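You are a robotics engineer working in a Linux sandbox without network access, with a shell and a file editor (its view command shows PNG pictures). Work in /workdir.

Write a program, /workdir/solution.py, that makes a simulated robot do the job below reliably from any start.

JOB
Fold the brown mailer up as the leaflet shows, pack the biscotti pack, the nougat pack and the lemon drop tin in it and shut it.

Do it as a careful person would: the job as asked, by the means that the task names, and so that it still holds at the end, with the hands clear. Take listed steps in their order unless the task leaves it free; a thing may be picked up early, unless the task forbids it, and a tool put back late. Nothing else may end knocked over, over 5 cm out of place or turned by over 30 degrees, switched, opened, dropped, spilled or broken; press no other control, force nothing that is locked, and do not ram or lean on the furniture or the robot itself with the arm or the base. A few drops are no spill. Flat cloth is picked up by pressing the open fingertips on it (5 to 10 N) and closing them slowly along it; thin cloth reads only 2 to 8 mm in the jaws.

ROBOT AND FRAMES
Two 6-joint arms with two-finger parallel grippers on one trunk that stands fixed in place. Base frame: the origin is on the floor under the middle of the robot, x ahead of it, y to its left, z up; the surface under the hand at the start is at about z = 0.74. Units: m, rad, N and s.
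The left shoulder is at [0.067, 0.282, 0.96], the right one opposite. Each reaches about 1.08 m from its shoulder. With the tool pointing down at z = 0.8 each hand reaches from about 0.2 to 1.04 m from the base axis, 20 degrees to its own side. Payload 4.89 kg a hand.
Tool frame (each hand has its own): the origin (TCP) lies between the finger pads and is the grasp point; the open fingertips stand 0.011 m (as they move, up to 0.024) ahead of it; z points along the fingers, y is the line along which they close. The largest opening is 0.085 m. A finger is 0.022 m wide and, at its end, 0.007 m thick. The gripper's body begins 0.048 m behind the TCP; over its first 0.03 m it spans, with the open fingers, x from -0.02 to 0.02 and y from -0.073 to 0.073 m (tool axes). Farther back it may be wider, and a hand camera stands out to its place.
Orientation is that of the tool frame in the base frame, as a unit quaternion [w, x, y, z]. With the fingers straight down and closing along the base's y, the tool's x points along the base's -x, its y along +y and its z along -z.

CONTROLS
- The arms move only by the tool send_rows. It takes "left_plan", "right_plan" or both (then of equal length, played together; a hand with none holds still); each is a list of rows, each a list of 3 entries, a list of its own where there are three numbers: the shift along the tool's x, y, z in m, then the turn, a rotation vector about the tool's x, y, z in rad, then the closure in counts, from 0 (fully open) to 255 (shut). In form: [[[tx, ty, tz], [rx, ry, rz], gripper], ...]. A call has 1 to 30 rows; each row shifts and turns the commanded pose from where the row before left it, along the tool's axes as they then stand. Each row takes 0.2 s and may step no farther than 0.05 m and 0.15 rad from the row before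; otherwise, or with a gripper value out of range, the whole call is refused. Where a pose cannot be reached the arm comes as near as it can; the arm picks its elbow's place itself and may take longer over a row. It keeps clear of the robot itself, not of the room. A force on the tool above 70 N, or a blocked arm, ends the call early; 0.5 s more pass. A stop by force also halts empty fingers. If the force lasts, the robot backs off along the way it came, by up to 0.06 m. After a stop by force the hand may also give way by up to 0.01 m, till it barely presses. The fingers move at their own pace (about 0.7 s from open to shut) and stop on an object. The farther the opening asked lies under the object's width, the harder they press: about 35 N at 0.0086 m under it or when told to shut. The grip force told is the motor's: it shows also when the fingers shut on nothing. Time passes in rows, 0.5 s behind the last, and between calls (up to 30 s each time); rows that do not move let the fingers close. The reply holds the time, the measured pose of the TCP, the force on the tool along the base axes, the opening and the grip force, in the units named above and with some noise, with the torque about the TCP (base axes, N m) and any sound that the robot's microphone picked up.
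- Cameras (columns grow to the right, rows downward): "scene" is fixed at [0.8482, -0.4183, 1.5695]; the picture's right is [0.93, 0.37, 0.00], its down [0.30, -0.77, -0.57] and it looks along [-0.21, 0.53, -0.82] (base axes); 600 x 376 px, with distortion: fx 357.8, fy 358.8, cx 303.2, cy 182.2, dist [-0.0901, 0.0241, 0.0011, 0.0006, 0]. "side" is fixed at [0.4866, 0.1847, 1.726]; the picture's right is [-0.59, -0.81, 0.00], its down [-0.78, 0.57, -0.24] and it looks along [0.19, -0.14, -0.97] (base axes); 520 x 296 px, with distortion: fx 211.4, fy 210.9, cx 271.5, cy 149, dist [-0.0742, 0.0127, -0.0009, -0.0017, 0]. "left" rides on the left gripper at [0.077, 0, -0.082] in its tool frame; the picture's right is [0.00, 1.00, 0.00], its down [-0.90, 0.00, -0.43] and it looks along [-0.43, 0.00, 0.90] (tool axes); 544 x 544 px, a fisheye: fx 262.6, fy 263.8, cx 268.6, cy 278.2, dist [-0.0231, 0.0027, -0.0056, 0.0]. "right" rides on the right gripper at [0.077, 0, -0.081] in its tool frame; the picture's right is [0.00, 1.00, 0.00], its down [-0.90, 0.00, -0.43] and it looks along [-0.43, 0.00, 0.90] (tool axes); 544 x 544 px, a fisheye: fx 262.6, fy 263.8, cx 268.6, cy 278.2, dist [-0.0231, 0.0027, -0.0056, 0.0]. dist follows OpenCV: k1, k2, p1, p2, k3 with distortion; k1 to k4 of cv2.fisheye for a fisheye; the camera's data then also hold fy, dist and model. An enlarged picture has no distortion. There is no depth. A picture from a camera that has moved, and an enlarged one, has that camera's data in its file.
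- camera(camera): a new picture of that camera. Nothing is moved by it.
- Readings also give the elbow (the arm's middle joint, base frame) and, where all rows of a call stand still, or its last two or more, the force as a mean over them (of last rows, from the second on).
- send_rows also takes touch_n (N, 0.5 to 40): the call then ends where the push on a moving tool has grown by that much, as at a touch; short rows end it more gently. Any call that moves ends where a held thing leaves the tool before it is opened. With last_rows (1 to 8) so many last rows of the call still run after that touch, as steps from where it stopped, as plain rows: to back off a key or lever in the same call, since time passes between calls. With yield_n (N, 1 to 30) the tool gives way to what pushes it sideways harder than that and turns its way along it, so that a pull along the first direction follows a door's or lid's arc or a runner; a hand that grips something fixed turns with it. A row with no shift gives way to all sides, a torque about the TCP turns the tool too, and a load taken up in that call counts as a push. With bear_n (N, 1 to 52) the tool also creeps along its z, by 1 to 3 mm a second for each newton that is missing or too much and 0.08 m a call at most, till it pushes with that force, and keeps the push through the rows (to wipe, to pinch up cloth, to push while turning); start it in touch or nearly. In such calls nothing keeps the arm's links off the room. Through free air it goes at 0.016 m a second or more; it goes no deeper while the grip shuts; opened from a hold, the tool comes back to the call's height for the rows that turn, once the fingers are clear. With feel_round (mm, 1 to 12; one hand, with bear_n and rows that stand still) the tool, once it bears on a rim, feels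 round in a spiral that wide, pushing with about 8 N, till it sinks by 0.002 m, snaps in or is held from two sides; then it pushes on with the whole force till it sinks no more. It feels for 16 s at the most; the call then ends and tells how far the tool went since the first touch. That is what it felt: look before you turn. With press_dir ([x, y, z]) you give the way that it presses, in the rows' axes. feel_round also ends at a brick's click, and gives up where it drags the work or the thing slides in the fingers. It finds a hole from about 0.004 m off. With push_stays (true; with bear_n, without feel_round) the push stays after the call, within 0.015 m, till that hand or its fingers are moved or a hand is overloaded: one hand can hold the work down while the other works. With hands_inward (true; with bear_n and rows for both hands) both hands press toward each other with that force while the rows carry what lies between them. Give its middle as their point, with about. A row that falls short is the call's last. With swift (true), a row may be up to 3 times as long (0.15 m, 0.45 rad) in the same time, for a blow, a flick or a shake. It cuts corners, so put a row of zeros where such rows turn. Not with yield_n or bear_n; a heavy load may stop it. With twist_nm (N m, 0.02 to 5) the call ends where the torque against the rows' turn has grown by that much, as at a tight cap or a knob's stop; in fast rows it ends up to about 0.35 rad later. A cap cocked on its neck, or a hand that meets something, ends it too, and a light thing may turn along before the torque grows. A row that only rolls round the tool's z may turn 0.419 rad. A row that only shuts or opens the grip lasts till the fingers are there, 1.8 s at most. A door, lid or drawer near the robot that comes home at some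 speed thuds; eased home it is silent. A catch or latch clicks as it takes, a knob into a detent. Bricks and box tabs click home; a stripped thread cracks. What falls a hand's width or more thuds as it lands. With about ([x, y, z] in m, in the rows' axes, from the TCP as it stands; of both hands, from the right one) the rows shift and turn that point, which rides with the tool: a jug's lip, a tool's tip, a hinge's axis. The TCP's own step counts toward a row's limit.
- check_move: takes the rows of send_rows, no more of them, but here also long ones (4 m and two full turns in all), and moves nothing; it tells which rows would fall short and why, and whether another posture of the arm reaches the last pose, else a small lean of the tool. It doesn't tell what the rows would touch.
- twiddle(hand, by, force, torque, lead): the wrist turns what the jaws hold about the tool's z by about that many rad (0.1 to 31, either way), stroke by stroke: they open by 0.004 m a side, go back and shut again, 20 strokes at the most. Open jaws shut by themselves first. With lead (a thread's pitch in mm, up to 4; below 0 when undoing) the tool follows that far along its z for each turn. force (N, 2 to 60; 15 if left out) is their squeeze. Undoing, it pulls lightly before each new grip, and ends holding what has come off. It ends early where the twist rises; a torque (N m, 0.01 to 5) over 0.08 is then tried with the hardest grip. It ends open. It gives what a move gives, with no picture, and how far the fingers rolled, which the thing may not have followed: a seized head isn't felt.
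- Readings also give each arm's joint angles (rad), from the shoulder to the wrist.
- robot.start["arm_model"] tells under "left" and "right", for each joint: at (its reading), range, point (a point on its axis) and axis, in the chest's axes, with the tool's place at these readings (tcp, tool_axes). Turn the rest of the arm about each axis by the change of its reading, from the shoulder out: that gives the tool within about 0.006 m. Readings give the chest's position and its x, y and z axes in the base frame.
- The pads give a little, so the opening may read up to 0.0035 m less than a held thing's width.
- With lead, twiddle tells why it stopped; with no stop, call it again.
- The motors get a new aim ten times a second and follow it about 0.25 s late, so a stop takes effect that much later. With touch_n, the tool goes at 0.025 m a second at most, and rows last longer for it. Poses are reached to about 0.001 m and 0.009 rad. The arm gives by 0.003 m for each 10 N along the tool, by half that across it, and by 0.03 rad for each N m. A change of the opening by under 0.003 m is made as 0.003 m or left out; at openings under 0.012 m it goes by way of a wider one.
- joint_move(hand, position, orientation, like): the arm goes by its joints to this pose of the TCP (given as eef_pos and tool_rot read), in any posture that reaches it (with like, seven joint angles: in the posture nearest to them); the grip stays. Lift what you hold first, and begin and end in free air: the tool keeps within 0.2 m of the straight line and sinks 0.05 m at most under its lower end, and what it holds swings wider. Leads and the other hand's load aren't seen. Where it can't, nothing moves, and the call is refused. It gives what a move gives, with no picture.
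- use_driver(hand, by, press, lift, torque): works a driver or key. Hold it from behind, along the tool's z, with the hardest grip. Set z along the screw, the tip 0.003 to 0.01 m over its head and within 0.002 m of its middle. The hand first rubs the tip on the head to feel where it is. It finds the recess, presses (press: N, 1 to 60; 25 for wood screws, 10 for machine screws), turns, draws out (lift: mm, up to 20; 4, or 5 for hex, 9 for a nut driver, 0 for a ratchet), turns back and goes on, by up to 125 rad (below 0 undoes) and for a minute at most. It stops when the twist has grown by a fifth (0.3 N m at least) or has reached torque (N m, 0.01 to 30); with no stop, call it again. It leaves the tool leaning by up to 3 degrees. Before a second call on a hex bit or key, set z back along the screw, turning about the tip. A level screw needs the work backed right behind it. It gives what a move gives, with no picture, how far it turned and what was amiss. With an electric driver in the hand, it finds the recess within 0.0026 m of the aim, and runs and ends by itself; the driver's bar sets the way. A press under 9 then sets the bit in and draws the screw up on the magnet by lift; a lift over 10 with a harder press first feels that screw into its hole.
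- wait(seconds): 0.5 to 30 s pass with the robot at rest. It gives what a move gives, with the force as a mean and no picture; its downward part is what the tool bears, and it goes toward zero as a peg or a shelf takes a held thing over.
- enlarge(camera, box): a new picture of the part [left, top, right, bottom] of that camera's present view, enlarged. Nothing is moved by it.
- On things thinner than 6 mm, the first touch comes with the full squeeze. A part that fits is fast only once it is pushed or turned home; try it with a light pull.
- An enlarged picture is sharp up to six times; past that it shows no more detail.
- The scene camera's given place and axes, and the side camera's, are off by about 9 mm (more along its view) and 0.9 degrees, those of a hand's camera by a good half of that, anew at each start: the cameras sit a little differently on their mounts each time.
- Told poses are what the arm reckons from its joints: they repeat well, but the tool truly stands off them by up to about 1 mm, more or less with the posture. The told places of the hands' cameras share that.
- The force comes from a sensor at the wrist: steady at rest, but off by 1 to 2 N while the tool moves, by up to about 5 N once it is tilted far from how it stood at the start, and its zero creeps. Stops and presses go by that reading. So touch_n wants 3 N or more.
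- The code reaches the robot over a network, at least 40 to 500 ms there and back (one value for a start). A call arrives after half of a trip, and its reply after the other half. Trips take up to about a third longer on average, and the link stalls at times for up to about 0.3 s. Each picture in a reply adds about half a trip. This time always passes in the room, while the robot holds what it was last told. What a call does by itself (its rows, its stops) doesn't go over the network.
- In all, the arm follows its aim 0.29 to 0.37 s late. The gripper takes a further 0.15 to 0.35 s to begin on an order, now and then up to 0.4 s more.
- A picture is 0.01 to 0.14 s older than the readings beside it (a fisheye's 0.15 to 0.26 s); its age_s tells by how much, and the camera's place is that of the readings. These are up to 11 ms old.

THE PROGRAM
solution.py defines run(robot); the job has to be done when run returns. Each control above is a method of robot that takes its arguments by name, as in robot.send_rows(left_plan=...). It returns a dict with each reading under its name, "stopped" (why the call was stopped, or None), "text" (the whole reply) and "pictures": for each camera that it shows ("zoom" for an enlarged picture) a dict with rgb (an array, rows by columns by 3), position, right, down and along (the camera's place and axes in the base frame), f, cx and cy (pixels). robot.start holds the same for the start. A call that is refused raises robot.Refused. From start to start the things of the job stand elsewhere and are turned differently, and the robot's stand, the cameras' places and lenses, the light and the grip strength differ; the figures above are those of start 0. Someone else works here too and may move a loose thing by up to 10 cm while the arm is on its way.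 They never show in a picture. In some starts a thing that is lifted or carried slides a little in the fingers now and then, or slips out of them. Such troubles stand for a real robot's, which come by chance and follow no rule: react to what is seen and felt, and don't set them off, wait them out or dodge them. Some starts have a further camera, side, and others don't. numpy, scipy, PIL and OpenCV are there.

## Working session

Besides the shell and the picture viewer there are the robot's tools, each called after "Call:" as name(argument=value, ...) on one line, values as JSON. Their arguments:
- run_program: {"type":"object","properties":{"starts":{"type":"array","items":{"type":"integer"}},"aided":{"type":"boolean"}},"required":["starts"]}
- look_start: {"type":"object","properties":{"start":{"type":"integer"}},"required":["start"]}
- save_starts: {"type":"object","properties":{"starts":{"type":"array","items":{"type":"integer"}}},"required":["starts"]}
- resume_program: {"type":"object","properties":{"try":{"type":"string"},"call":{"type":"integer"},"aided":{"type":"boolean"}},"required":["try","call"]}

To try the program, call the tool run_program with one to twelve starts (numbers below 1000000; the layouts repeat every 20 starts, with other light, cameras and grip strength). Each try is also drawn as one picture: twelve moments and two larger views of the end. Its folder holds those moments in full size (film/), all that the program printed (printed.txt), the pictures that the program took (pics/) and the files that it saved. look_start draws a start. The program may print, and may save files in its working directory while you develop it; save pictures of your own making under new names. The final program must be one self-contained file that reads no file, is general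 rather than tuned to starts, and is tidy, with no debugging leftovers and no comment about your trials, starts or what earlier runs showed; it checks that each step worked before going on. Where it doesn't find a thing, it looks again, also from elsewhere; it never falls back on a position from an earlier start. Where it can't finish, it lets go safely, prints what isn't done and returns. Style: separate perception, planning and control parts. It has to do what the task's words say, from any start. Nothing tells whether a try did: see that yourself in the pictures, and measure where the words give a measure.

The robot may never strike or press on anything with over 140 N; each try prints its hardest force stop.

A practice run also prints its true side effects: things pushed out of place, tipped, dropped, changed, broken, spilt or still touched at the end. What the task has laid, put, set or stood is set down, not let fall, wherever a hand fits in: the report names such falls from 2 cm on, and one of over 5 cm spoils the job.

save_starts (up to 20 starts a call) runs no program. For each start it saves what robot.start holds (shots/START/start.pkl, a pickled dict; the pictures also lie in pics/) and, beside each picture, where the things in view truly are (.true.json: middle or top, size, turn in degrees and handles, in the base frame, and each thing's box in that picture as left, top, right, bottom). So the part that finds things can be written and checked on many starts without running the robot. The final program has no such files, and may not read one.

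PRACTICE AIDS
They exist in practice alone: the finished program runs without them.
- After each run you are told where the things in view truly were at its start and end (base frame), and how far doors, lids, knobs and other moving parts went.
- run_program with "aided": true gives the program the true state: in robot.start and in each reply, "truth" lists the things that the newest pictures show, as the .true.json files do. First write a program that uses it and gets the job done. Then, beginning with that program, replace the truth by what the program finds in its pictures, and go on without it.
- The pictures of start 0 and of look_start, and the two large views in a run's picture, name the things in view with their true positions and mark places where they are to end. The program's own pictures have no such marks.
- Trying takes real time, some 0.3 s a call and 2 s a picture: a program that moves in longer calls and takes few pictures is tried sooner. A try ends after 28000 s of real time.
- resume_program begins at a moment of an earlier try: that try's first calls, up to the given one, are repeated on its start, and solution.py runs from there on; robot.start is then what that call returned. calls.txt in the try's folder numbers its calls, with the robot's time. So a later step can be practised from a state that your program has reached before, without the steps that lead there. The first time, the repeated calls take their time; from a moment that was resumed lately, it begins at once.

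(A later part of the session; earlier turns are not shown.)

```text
truly, parts that move: brown mailer right inner wall turns from 90 (shut) to 0 (open) degrees: 0 at the start, 0 to 111.2 on the way, 86.5 at the end; brown mailer right wall top turns from 90 (shut) to 0 (open) degrees: 0 at the start, 0 to 95 on the way, 92.8 at the end; brown mailer right outer wall turns from 90 (shut) to 0 (open) degrees: -0 at the start, -0 to 90.4 on the way, 89.5 at the end; brown mailer right front ear turns from 90 (shut) to 0 (open) degrees: -0 at the start, -8.8 to 149.9 on the way, 89.5 at the end; brown mailer left inner wall turns from 90 (shut) to 0 (open) degrees: 0 at the start, -1.5 to 100.9 on the way, 85.9 at the end; brown mailer right back ear turns from 90 (shut) to 0 (open) degrees: 0 at the start, -1.1 to 142.8 on the way, 89.5 at the end; brown mailer left wall top turns from 90 (shut) to 0 (open) degrees: 0 at the start, -2 to 98.2 on the way, 93.4 at the end; brown mailer left front ear turns from 90 (shut) to 0 (open) degrees: -0 at the start, -8.8 to 147.4 on the way, 89.5 at the end
The mailer is folded, packed and shut.

start 1015: the program ran to its end; ended at 862 s after 519 calls; force stops 0; side effects: none; picture: runs/067_start1015/film.png
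truly, at the start (base frame, m): brown mailer middle [0.473, -0.095, 0.741], turned -105.0 degrees; biscotti pack middle [0.702, 0.121, 0.751], turned -148.0 degrees; brown mailer inside top [0.477, -0.096, 0.743], turned -105.0 degrees; nougat pack middle [0.598, 0.169, 0.749], turned -84.0 degrees; lemon drop tin middle [0.701, -0.291, 0.75], turned 170.0 degrees; brown mailer right back ear middle [0.521, -0.231, 0.741], turned to 0.0 degrees (shut 90.0, open 0.0); brown mailer right outer wall middle [0.44, -0.218, 0.741], turned to -0.0 degrees (shut 90.0, open 0.0); brown mailer right lid wing middle [0.604, -0.243, 0.741], turned to 0.0 degrees (shut 90.0, open 0.0); brown mailer right wall top middle [0.431, -0.249, 0.741], turned to 0.0 degrees (shut 90.0, open 0.0); brown mailer back wall middle [0.553, -0.117, 0.741], turned to -0.0 degrees (shut 90.0, open 0.0); brown mailer right inner wall middle [0.423, -0.28, 0.741], turned to 0.0 degrees (shut 90.0, open 0.0); brown mailer lid middle [0.632, -0.138, 0.741], turned to -0.0 degrees (shut 90.0, open 0.0); brown mailer right front ear middle [0.363, -0.188, 0.741], turned to -0.0 degrees (shut 90.0, open 0.0); brown mailer front wall middle [0.393, -0.073, 0.741], turned to 0.0 degrees (shut 90.0, open 0.0); brown mailer tuck flap middle [0.707, -0.158, 0.741], turned to -0.0 degrees (shut 90.0, open 0.0); brown mailer left back ear middle [0.583, -0.002, 0.741], turned to 0.0 degrees (shut 90.0, open 0.0)
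truly, at the end (base frame, m): brown mailer middle [0.504, -0.002, 0.741], turned -89.0 degrees; biscotti pack middle [0.502, 0.023, 0.754], turned 91.0 degrees; brown mailer inside top [0.508, -0.002, 0.743], turned -89.0 degrees; nougat pack middle [0.501, 0.023, 0.774], turned -89.0 degrees; lemon drop tin middle [0.505, -0.059, 0.753], turned -144.0 degrees; brown mailer left wall top middle [0.502, 0.094, 0.799], turned to 93.3 degrees (shut 90.0, open 0.0); brown mailer right wall top middle [0.506, -0.097, 0.799], turned to 92.9 degrees (shut 90.0, open 0.0); brown mailer right front ear middle [0.476, -0.097, 0.769], turned to 89.5 degrees (shut 90.0, open 0.0); brown mailer left outer wall middle [0.502, 0.097, 0.771], turned to 89.5 degrees (shut 90.0, open 0.0); brown mailer right outer wall middle [0.506, -0.1, 0.771], turned to 89.5 degrees (shut 90.0, open 0.0); brown mailer left front ear middle [0.471, 0.093, 0.769], turned to 89.5 degrees (shut 90.0, open 0.0); brown mailer left lid wing middle [0.503, 0.086, 0.776], turned to 88.9 degrees (shut 90.0, open 0.0); brown mailer right lid wing middle [0.507, -0.089, 0.776], turned to 89.3 degrees (shut 90.0, open 0.0); brown mailer left inner wall middle [0.502, 0.09, 0.771], turned to 86.0 degrees (shut 90.0, open 0.0); brown mailer right inner wall middle [0.506, -0.093, 0.771], turned to 86.3 degrees (shut 90.0, open 0.0); brown mailer left back ear middle [0.532, 0.094, 0.769], turned to 89.5 degrees (shut 90.0, open 0.0)
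truly, parts that move: brown mailer right back ear turns from 90 (shut) to 0 (open) degrees: 0 at the start, -1.1 to 142.5 on the way, 89.5 at the end; brown mailer right outer wall turns from 90 (shut) to 0 (open) degrees: -0 at the start, -0 to 90.4 on the way, 89.5 at the end; brown mailer right lid wing turns from 90 (shut) to 0 (open) degrees: 0 at the start, 0 to 151.1 on the way, 89.3 at the end; brown mailer right wall top turns from 90 (shut) to 0 (open) degrees: 0 at the start, 0 to 95 on the way, 92.9 at the end; brown mailer back wall turns from 90 (shut) to 0 (open) degrees: -0 at the start, -0 to 91.3 on the way, 91.1 at the end; brown mailer right inner wall turns from 90 (shut) to 0 (open) degrees: 0 at the start, 0 to 110.8 on the way, 86.3 at the end; brown mailer lid turns from 90 (shut) to 0 (open) degrees: -0 at the start, -38.1 to 91.2 on the way, 91.2 at the end; brown mailer right front ear turns from 90 (shut) to 0 (open) degrees: -0 at the start, -7.8 to 150.2 on the way, 89.5 at the end
The mailer is folded, packed and shut.

start 1019: the program ran to its end; ended at 899 s after 551 calls; force stops 0; side effects: none; picture: runs/067_start1019/film.png
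truly, at the start (base frame, m): brown mailer middle [0.616, -0.067, 0.741], turned -93.0 degrees; biscotti pack middle [0.58, 0.219, 0.751], turned -58.0 degrees; brown mailer inside top [0.62, -0.068, 0.743], turned -93.0 degrees; nougat pack middle [0.767, 0.113, 0.749], turned 177.0 degrees; lemon drop tin middle [0.811, -0.312, 0.75], turned 165.0 degrees; brown mailer right front ear middle [0.528, -0.181, 0.741], turned to -0.0 degrees (shut 90.0, open 0.0); brown mailer right outer wall middle [0.609, -0.195, 0.741], turned to -0.0 degrees (shut 90.0, open 0.0); brown mailer right wall top middle [0.607, -0.227, 0.741], turned to 0.0 degrees (shut 90.0, open 0.0); brown mailer right inner wall middle [0.606, -0.259, 0.741], turned to 0.0 degrees (shut 90.0, open 0.0); brown mailer front wall middle [0.533, -0.063, 0.741], turned to 0.0 degrees (shut 90.0, open 0.0); brown mailer right back ear middle [0.691, -0.19, 0.741], turned to 0.0 degrees (shut 90.0, open 0.0); brown mailer left inner wall middle [0.627, 0.124, 0.741], turned to 0.0 degrees (shut 90.0, open 0.0); brown mailer left wall top middle [0.625, 0.092, 0.741], turned to 0.0 degrees (shut 90.0, open 0.0); brown mailer left outer wall middle [0.623, 0.06, 0.741], turned to -0.0 degrees (shut 90.0, open 0.0); brown mailer left front ear middle [0.541, 0.056, 0.741], turned to -0.0 degrees (shut 90.0, open 0.0); brown mailer back wall middle [0.699, -0.072, 0.741], turned to -0.0 degrees (shut 90.0, open 0.0)
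truly, at the end (base frame, m): brown mailer middle [0.571, -0.003, 0.741], turned -87.0 degrees; biscotti pack middle [0.569, 0.021, 0.754], turned -87.0 degrees; brown mailer inside top [0.575, -0.003, 0.743], turned -87.0 degrees; nougat pack middle [0.568, 0.02, 0.774], turned 94.0 degrees; lemon drop tin middle [0.574, -0.063, 0.753], turned -144.0 degrees; brown mailer left wall top middle [0.566, 0.092, 0.799], turned to 93.4 degrees (shut 90.0, open 0.0); brown mailer right wall top middle [0.576, -0.098, 0.799], turned to 92.7 degrees (shut 90.0, open 0.0); brown mailer left outer wall middle [0.566, 0.095, 0.771], turned to 89.5 degrees (shut 90.0, open 0.0); brown mailer right front ear middle [0.546, -0.1, 0.769], turned to 89.5 degrees (shut 90.0, open 0.0); brown mailer left front ear middle [0.535, 0.09, 0.769], turned to 89.5 degrees (shut 90.0, open 0.0); brown mailer right outer wall middle [0.577, -0.101, 0.771], turned to 89.5 degrees (shut 90.0, open 0.0); brown mailer left lid wing middle [0.567, 0.084, 0.776], turned to 89.4 degrees (shut 90.0, open 0.0); brown mailer left inner wall middle [0.566, 0.088, 0.771], turned to 85.9 degrees (shut 90.0, open 0.0); brown mailer right lid wing middle [0.577, -0.09, 0.776], turned to 88.9 degrees (shut 90.0, open 0.0); brown mailer right inner wall middle [0.576, -0.094, 0.771], turned to 86.6 degrees (shut 90.0, open 0.0); brown mailer left back ear middle [0.595, 0.094, 0.769], turned to 89.5 degrees (shut 90.0, open 0.0)
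truly, parts that move: brown mailer right front ear turns from 90 (shut) to 0 (open) degrees: -0 at the start, -8 to 147.9 on the way, 89.5 at the end; brown mailer right outer wall turns from 90 (shut) to 0 (open) degrees: -0 at the start, -0 to 90.4 on the way, 89.5 at the end; brown mailer right wall top turns from 90 (shut) to 0 (open) degrees: 0 at the start, 0 to 95 on the way, 92.7 at the end; brown mailer right inner wall turns from 90 (shut) to 0 (open) degrees: 0 at the start, 0 to 110.2 on the way, 86.6 at the end; brown mailer front wall turns from 90 (shut) to 0 (open) degrees: 0 at the start, 0 to 140.2 on the way, 89.2 at the end; brown mailer right back ear turns from 90 (shut) to 0 (open) degrees: 0 at the start, -1.1 to 142.9 on the way, 89.5 at the end; brown mailer left inner wall turns from 90 (shut) to 0 (open) degrees: 0 at the start, -1.2 to 107.8 on the way, 85.9 at the end; brown mailer left wall top turns from 90 (shut) to 0 (open) degrees: 0 at the start, -1.7 to 98.2 on the way, 93.4 at the end
The mailer is folded, packed and shut.
```

```bash
cd /workdir && ls runs | tail -15 && ls runs/067_start1003 && cat runs/067_start1003/printed.txt && wc -l src/*.py
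```

```text
066_start230
066_start232
066_start233
066_start235
066_start236
067_start1000
067_start1002
067_start1003
067_start1005
067_start1007
067_start1008
067_start1011
067_start1012
067_start1015
067_start1019
calls.txt
film
film.png
pics
printed.txt
solution.py
While trying to fold the back wall up: a pose is out of reach.
While trying to fold the back wall up: the mailer has been moved.
While trying to fold the back wall up: the mailer has been moved.
While trying to fold the back wall up: the right hand missed the front wall.
While trying to fold the back wall up: a hand ran into something.
While trying to fold the back wall up: the lemon drop tin cannot be gripped.
While trying to fold the back wall up: the lemon drop tin cannot be gripped.
While trying to fold the back wall up: the lemon drop tin cannot be gripped.
Not done: fold the back wall up; fold the right ears in; fold the left ears in; roll and lock the right wall; roll and lock the left wall; lean the lid back; pack the biscotti pack; pack the nougat pack; pack the lemon drop tin; fold the left wing in; fold the right wing in; fold the tuck flap; shut the lid.
  138 src/a_basics.py
   99 src/b_things.py
  348 src/c_perception.py
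  303 src/d_planning.py
  177 src/e_control.py
  675 src/f_job.py
 1740 total
```

View /workdir/runs/067_start1003/film.png

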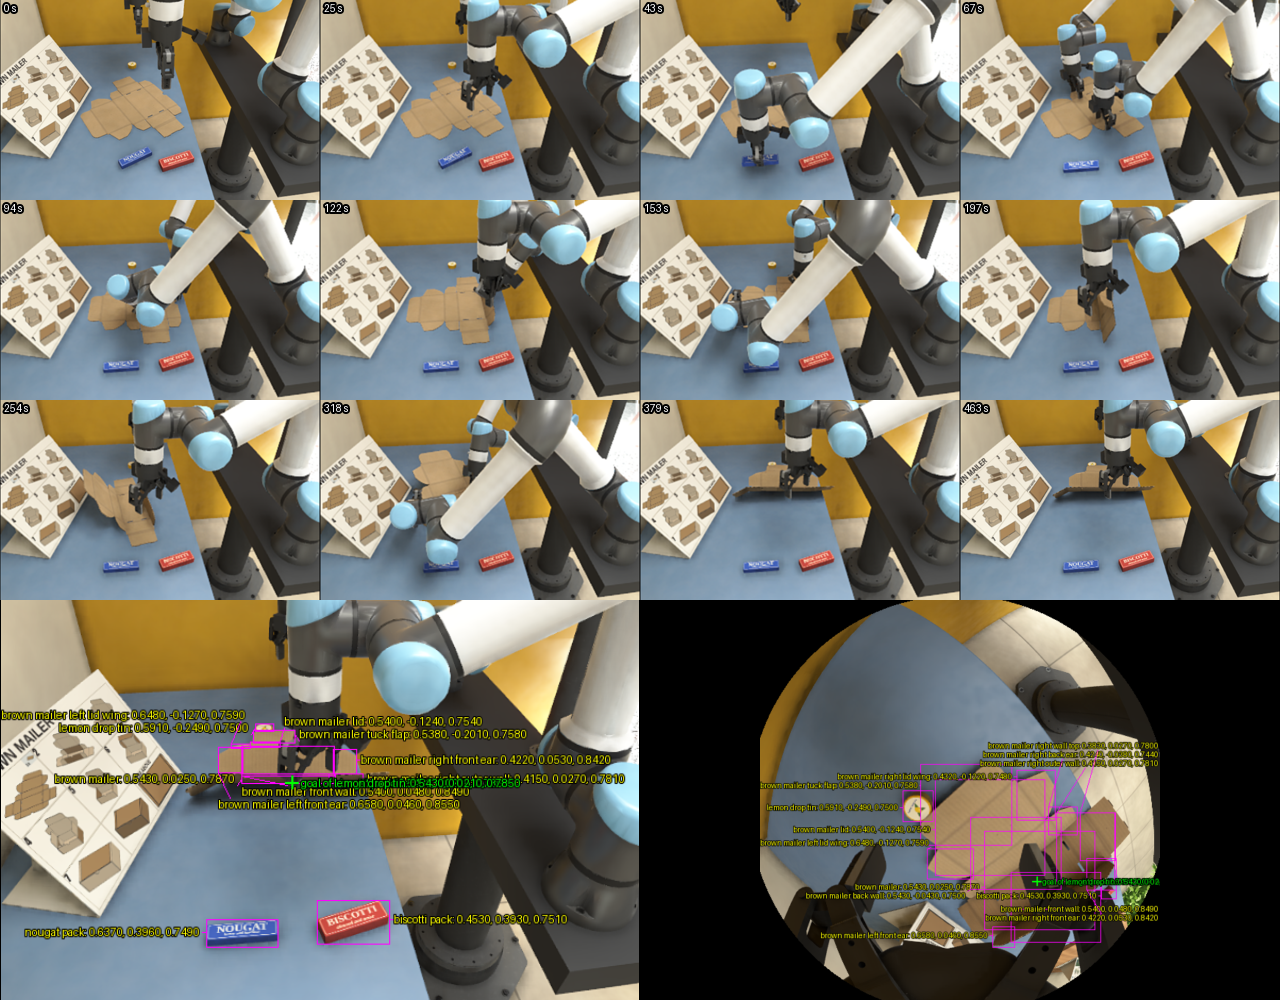

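```bash
cd /workdir && cat src/a_basics.py src/b_things.py src/e_control.py
```

```text
"""Folds the brown mailer, packs two packs and a tin in it and shuts it.

Lengths are in millimetres and angles in degrees. The mailer's frame has its origin under the middle
of the base, x along the length (to the robot's right at the workplace) and y toward the lid.
"""
import itertools
import re
from contextlib import suppress
from functools import partial

import cv2
import numpy as np
from scipy.ndimage import map_coordinates
from scipy.spatial.transform import Rotation

# ======================================================================================================
# Geometry
# ======================================================================================================

X, Y, Z = np.eye(3)
LEFT, RIGHT = "left", "right"
HANDS = (LEFT, RIGHT)
SIDE = {LEFT: -1.0, RIGHT: 1.0}
OPEN, SHUT = 85.0, 0.0


class Trouble(Exception):
    """A step did not work out."""


def require(condition, what):
    if not condition:
        raise Trouble(what)


def unit(v):
    v = np.asarray(v, float)
    return v / np.linalg.norm(v, axis=-1, keepdims=True)


def sin(deg):
    return np.sin(np.radians(deg))


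def cos(deg):
    return np.cos(np.radians(deg))


def tan(deg):
    return np.tan(np.radians(deg))


def heading(v):
    return np.degrees(np.arctan2(v[1], v[0]))


def turn(axis, deg):
    x, y, z = unit(axis)
    cross = np.array([[0, -z, y], [z, 0, -x], [-y, x, 0]])
    return np.eye(3) + sin(deg) * cross + (1 - cos(deg)) * cross @ cross


def wrap(deg, period=360.0):
    return (deg + period / 2) % period - period / 2


def steps(a, b, size):
    """Values from just after a up to b, at most `size` apart."""
    return np.linspace(a, b, max(1, int(np.ceil(abs(b - a) / size))) + 1)[1:]


def other(hand):
    return RIGHT if hand == LEFT else LEFT


def axes(fingers, camera):
    """Tool axes with z along `fingers` and x, the camera's side, nearest to `camera`."""
    z = unit(fingers)
    x = unit(np.asarray(camera, float) - z * np.dot(camera, z))
    return np.column_stack([x, np.cross(z, x), z])


def leaning(toward, deg):
    """The direction of fingers that point down while the hand leans toward a side."""
    return -cos(deg) * Z - sin(deg) * unit(toward)


def tip_ahead(opening):
    """How far the fingertips stand ahead of the TCP at this opening."""
    return 11.0 + 0.935 * (np.sqrt(57.1 ** 2 - (opening / 2 - 4.9) ** 2) - 43.0)


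class Pose:
    """The TCP's place, the tool's axes and the jaws' opening, in the base frame."""

    def __init__(self, p, R, opening):
        self.p, self.R, self.opening = np.array(p, float), np.array(R, float), float(opening)

    def shifted(self, by):
        return Pose(self.p + by, self.R, self.opening)

    def backed(self, by):
        return self.shifted(-by * self.R[:, 2])

    def opened(self, opening):
        return Pose(self.p, self.R, opening)

    def tip(self):
        return self.p + self.R[:, 2] * tip_ahead(self.opening)

    def sole(self):
        """The height of the lower pad's tip."""
        return self.tip()[2] - abs(self.R[2, 1]) * self.opening / 2

    def near(self, pose, distance, deg):
        return np.linalg.norm(self.p - pose.p) <= distance and np.trace(self.R.T @ pose.R) >= 1 + 2 * cos(deg)


class Frame:
    """An upright frame."""

    def __init__(self, origin, yaw):
        self.origin, self.yaw, self.R = np.array(origin, float), float(yaw), turn(Z, yaw)

    def point(self, p):
        return self.origin + np.asarray(p, float) @ self.R.T

    def local(self, p):
        return (np.asarray(p, float) - self.origin) @ self.R

    def pose(self, at, R, opening=SHUT, finger=(0, 0, 0)):
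        """The pose that puts a spot of the hand (tool axes, from between the fingertips) at a place."""
        R = self.R @ R
        return Pose(self.point(at) - R @ (np.array(finger, float) + tip_ahead(opening) * Z), R, opening)

    def near(self, frame, distance, deg, period=360.0):
        return (np.linalg.norm((self.origin - frame.origin)[:2]) <= distance
                and abs(wrap(self.yaw - frame.yaw, period)) <= deg)


# ======================================================================================================
# The things of the job
# ======================================================================================================

CARD, WALL, HALF_X, HALF_Y, LID_LENGTH = 2.8, 57.7, 98.2, 54.0, 104.7


class Shape:
    """Convex panels of one thickness, hinged to each other.

    Each panel is (name, parent, a point of its hinge, its direction from there, outline), all lying flat.
    A state is a dict with x, y, z, yaw and the fold angles under the panels' names.
    `period` is the turn after which the shape looks the same again.
    """

    def __init__(self, name, colour, thickness, period, panels):
        self.name, self.colour, self.thickness, self.period, self.panels = name, colour, thickness, period, panels
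        self.outlines = [np.array(panel[4], float) for panel in panels]
        self.length, self.width = np.ptp(np.vstack(self.outlines), axis=0)
        rims, normals, owners = [], [], []
        for k, outline in enumerate(self.outlines):
            for a, b in zip(outline, np.roll(outline, -1, axis=0)):
                normal = unit([b[1] - a[1], a[0] - b[0]])
                normal *= np.sign(normal @ (a - outline.mean(axis=0)))
                count = max(1, int(np.linalg.norm(b - a) / 5))
                rims += [[*(a + (b - a) * (i + 0.5) / count), 0] for i in range(count)]
                normals += [[*normal, 0]] * count
                owners += [k] * count
        self.rim, self.normal, self.owner = np.array(rims), np.array(normals), np.array(owners)

    def placing(self, state):
        """Each panel's turn and shift from the flat drawing to the base frame."""
        placed = {None: (turn(Z, state["yaw"]), np.array([state["x"], state["y"], state["z"]]))}
        for name, parent, hinge, out, _ in self.panels:
            R, shift = placed[parent]
            if parent:
                fold, pivot = turn([out[1], -out[0], 0], state.get(name, 0.0)), np.array([*hinge, self.thickness / 2])
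                R, shift = R @ fold, shift + R @ (pivot - fold @ pivot)
            placed[name] = R, shift
        return [np.array(part) for part in zip(*(placed[panel[0]] for panel in self.panels))]

    def place(self, state, points, owners):
        turns, shifts = self.placing(state)
        return np.einsum("nij,nj->ni", turns[owners], points) + shifts[owners]


def mailer_panels():
    def panel(name, parent, hinge, out, outline):
        across = np.abs(out[::-1])
        return name, parent, hinge, out, [np.add(hinge, np.multiply(out, u) + across * v) for u, v in outline]

    def mirrored(half):
        return half + [(u, -v) for u, v in half[::-1]]

    wall = mirrored([(0, 94.8), (WALL, 94.8)])
    lid_y = HALF_Y + WALL
    panels = [panel("base", None, (0, -HALF_Y), (0, 1), mirrored([(0, HALF_X), (2 * HALF_Y, HALF_X)])),
              panel("front", "base", (0, -HALF_Y), (0, -1), wall),
              panel("back", "base", (0, HALF_Y), (0, 1), wall),
              panel("lid", "back", (0, lid_y), (0, 1), mirrored([(0, 86.9), (LID_LENGTH, 86.9)])),
              panel("tuck", "lid", (0, lid_y + LID_LENGTH), (0, 1), mirrored([(0, 82), (33, 82), (46, 76), (51, 62)]))]
    ear = [(0, 3), (0, 56), (26, 54), (50, 40), (50, 5)]
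    wing = [(0, 2), (15, 7), (33, 23), (49, 48), (49, 80), (0, 98)]
    for hand, s in SIDE.items():
        panels += [
            panel(hand + " front ear", "front", (s * 94.8, -HALF_Y), (s, 0), [(u, -v) for u, v in ear]),
            panel(hand + " back ear", "back", (s * 94.8, HALF_Y), (s, 0), ear),
            panel(hand + " wing", "lid", (s * 86.9, lid_y), (s, 0), wing),
            panel(hand + " outer", "base", (s * HALF_X, 0), (s, 0), mirrored([(0, 52.6), (58, 52.6)])),
            panel(hand + " top", hand + " outer", (s * (HALF_X + 58), 0), (s, 0), mirrored([(0, 52), (7, 52)])),
            panel(hand + " inner", hand + " top", (s * (HALF_X + 65), 0), (s, 0), mirrored([(0, 50), (56.3, 48)]))]
    return panels


def pack_shape(name, colour, length, width, height):
    outline = np.array([(1, 1), (-1, 1), (-1, -1), (1, -1)]) * [length / 2, width / 2]
    return Shape(name, colour, height, 180, [("body", None, None, None, outline)])


def tin_shape(colour):
    outline = [(23 * cos(deg), 23 * sin(deg)) for deg in range(0, 360, 10)]
    return Shape("lemon drop tin", colour, 21, 4, [("body", None, None, None, outline)])


MAILER = Shape("mailer", "brown", CARD, 360, mailer_panels())
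BISCOTTI = pack_shape("biscotti pack", "red", 115, 38, 22)
NOUGAT = pack_shape("nougat pack", "blue", 115, 30, 18)
TIN, TIN_RIM = tin_shape("cream"), tin_shape("gold")
GOODS = (BISCOTTI, NOUGAT, TIN)


def frame_of(state):
    return Frame([state["x"], state["y"], state["z"]], state["yaw"])


def state_of(frame):
    return dict(zip("xyz", frame.origin), yaw=frame.yaw)


# ======================================================================================================
# Control
# ======================================================================================================

STIFFNESS = 3.3


class Arms:
    """Turns absolute poses into rows; keeps the commanded poses, what each hand holds and the clicks heard."""

    def __init__(self, robot):
        self.robot, self.reply, self.clicks = robot, robot.start, 0
        self.aim = {hand: self.measured(hand).opened(OPEN) for hand in HANDS}
        self.holds = dict.fromkeys(HANDS)

    def measured(self, hand):
        w, x, y, z = self.reply[hand + "_tool_rot"]
        return Pose(np.array(self.reply[hand + "_eef_pos"]) * 1000, Rotation.from_quat([x, y, z, w]).as_matrix(),
                    self.opening(hand))

    def opening(self, hand):
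        return self.reply[hand + "_opening"] * 1000

    def force(self, hand):
        return np.array(self.reply[hand + "_contact_force"])

    def carried(self, hand):
        return next((shape for shape in GOODS if shape.name == self.holds[hand]), None)

    def resync(self, hand):
        self.aim[hand] = self.measured(hand).opened(self.aim[hand].opening)

    def wait(self, seconds):
        self.reply = self.robot.wait(seconds=seconds)

    def track(self, hand, way, step):
        """Close-set poses along a way; a hand that carries a good goes gently."""
        step, twist = (min(step, 12), 0.06) if self.carried(hand) else (step, 0.14)
        poses = [self.aim[hand]]
        for b in [way] if isinstance(way, Pose) else way:
            a = poses[-1]
            swing = Rotation.from_matrix(a.R.T @ b.R).as_rotvec()
            count = 1 + int(0.999 * max(np.linalg.norm(b.p - a.p) / step, np.linalg.norm(swing) / twist))
            poses += [Pose(a.p + (b.p - a.p) * share, a.R @ Rotation.from_rotvec(swing * share).as_matrix(), b.opening)
                      for share in np.arange(1, count + 1) / count]
        return poses[1:]

    def send(self, tracks, **options):
        """Plays up to 30 poses a hand and returns why the call was stopped, if it was."""
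        plans = {}
        for hand, poses in tracks.items():
            plans[hand + "_plan"] = [
                [(a.R.T @ (b.p - a.p) / 1000).tolist(), Rotation.from_matrix(a.R.T @ b.R).as_rotvec().tolist(),
                 int(round(255 * (1 - np.clip(b.opening / OPEN, 0, 1))))] for a, b in zip([self.aim[hand]] + poses, poses)]
        self.reply = self.robot.send_rows(**plans, **options)
        self.clicks += sum(line.count("click") for line in self.reply["text"].splitlines() if line.startswith("heard"))
        short = "out of reach" in self.reply["text"]
        for hand, poses in tracks.items():
            self.aim[hand] = poses[-1]
            if self.reply["stopped"] or short or "bear_n" in options:
                self.resync(hand)
        require(not short, "a pose is out of reach")
        return self.reply["stopped"]

    def move(self, ways, step=40.0, **options):
        """Moves one or both hands through their poses; returns False if a touch that was asked for ended it."""
        for calls in itertools.count():
            if not any(ways.values()):
                break
            require(calls < 20, "a move does not come to its end")
            tracks = {hand: self.track(hand, way or self.aim[hand], step) for hand, way in ways.items()}
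            count = min(30, max(map(len, tracks.values())))
            stop = self.send({hand: (poses + poses[-1:] * count)[:count] for hand, poses in tracks.items()}, **options)
            if stop and "as much as was asked" in stop:
                return False
            if stop:
                require("left the tool" in stop, "a hand ran into something")
                self.check_holds()
                count = int(re.search(r"row (\d+)", stop).group(1))
            ways = {hand: poses[count:] or (poses[-1:] if stop else []) for hand, poses in tracks.items()}
        self.check_holds()
        return True

    def gripping(self, hand):
        return self.opening(hand) > 1.3 and self.reply[hand + "_finger_force"] > 2.5

    def check_holds(self):
        for hand, thing in self.holds.items():
            if thing and not self.gripping(hand):
                self.holds[hand] = None
                raise Trouble(f"the {thing} slipped from the {hand} hand")

    def go(self, hand, way, **options):
        return self.move({hand: way}, **options)

    def shift(self, hand, by, **options):
        return self.go(hand, self.aim[hand].shifted(by), **options)

    def arrive(self, ways, step=40.0):
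        """Moves through free air and makes sure that the last poses are reached."""
        ways = {hand: [way] if isinstance(way, Pose) else list(way) for hand, way in ways.items()}
        for tolerance in (2, 2, 5):
            self.move({hand: way + way[-1:] for hand, way in ways.items()}, step)
            for hand in ways:
                self.resync(hand)
            ways = {hand: way[-1:] for hand, way in ways.items() if not self.aim[hand].near(way[-1], tolerance, tolerance)}
        require(not ways, "a pose is out of reach")

    def travel(self, goals, height):
        """Goes up to a height, across with the camera turning past the robot's side, and down."""
        def raised(pose):
            return pose.shifted(max(0, height - pose.tip()[2]) * Z)

        ways = {}
        for hand, way in goals.items():
            way = [way] if isinstance(way, Pose) else list(way)
            a, b = raised(self.aim[hand]), raised(way[0])
            halfway = Pose((a.p + b.p) / 2, axes(-Z, -X), b.opening)
            roundabout = abs(heading(-a.R[:, 0]) - heading(-b.R[:, 0])) > 135
            ways[hand] = way if self.aim[hand].near(way[0].shifted((self.aim[hand].p - way[0].p) * Z), 15, 10) \
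                else [a] + [halfway] * int(roundabout) + [b] + way
        self.arrive(ways)

    def grip(self, hand, opening):
        self.holds[hand] = None
        self.go(hand, self.aim[hand].opened(opening))

    def pinch(self, hand, thing, thickness=CARD):
        self.grip(hand, SHUT)
        require(0.5 * thickness < self.opening(hand) < thickness + 4, f"the {hand} hand missed the {thing}")
        self.holds[hand] = thing

    def clasp(self, hand, thing, width):
        """Closes on a good no harder than is needed to hold it."""
        self.grip(hand, width + 4)
        for opening in width - np.array([5.2, 8.4]):
            self.grip(hand, opening)
            self.wait(0.5)
            if self.reply[hand + "_finger_force"] > 13:
                break
        require(self.gripping(hand), f"the {hand} hand missed the {thing}")
        self.holds[hand] = thing

    def withdraw(self, hand, opening=40, by=110):
        self.grip(hand, opening)
        self.go(hand, self.aim[hand].backed(by))

    def force_at(self, hand, pose):
        """The force on a hand once it has come to rest at a pose."""
        self.go(hand, pose, step=6)
        self.wait(2)
        return self.force(hand)

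    def feel(self, hand, depth):
        """Lowers the fingertips until they just bear on something; returns its height."""
        idle, goal = self.force(hand)[2], self.aim[hand].shifted(-depth * Z)
        while not self.go(hand, goal, touch_n=3):
            for _ in range(8):
                self.go(hand, [self.aim[hand].shifted(-0.6 * Z)] * 3)
                push = self.force(hand)[2] - idle
                if push > 1.2:
                    return self.aim[hand].sole() + push / STIFFNESS
        raise Trouble("the fingers found no ground")

    def bear(self, hand, direction, newton, by=0.0, rows=5):
        """Pushes along a direction, shifting meanwhile if asked to; the push stays until the hand moves again."""
        start = self.aim[hand]
        stop = self.send({hand: [start.shifted(np.multiply(by, (k + 1) / rows)) for k in range(rows)]},
                         bear_n=newton, push_stays=True, press_dir=(start.R.T @ unit(direction)).tolist())
        require(not stop or "left the tool" in stop, "a hand ran into something")

    def ease(self, hand, direction=Z):
        """Ends a push by drawing the hand off."""
        self.shift(hand, 35 * unit(direction), step=10)
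        self.resync(hand)
```

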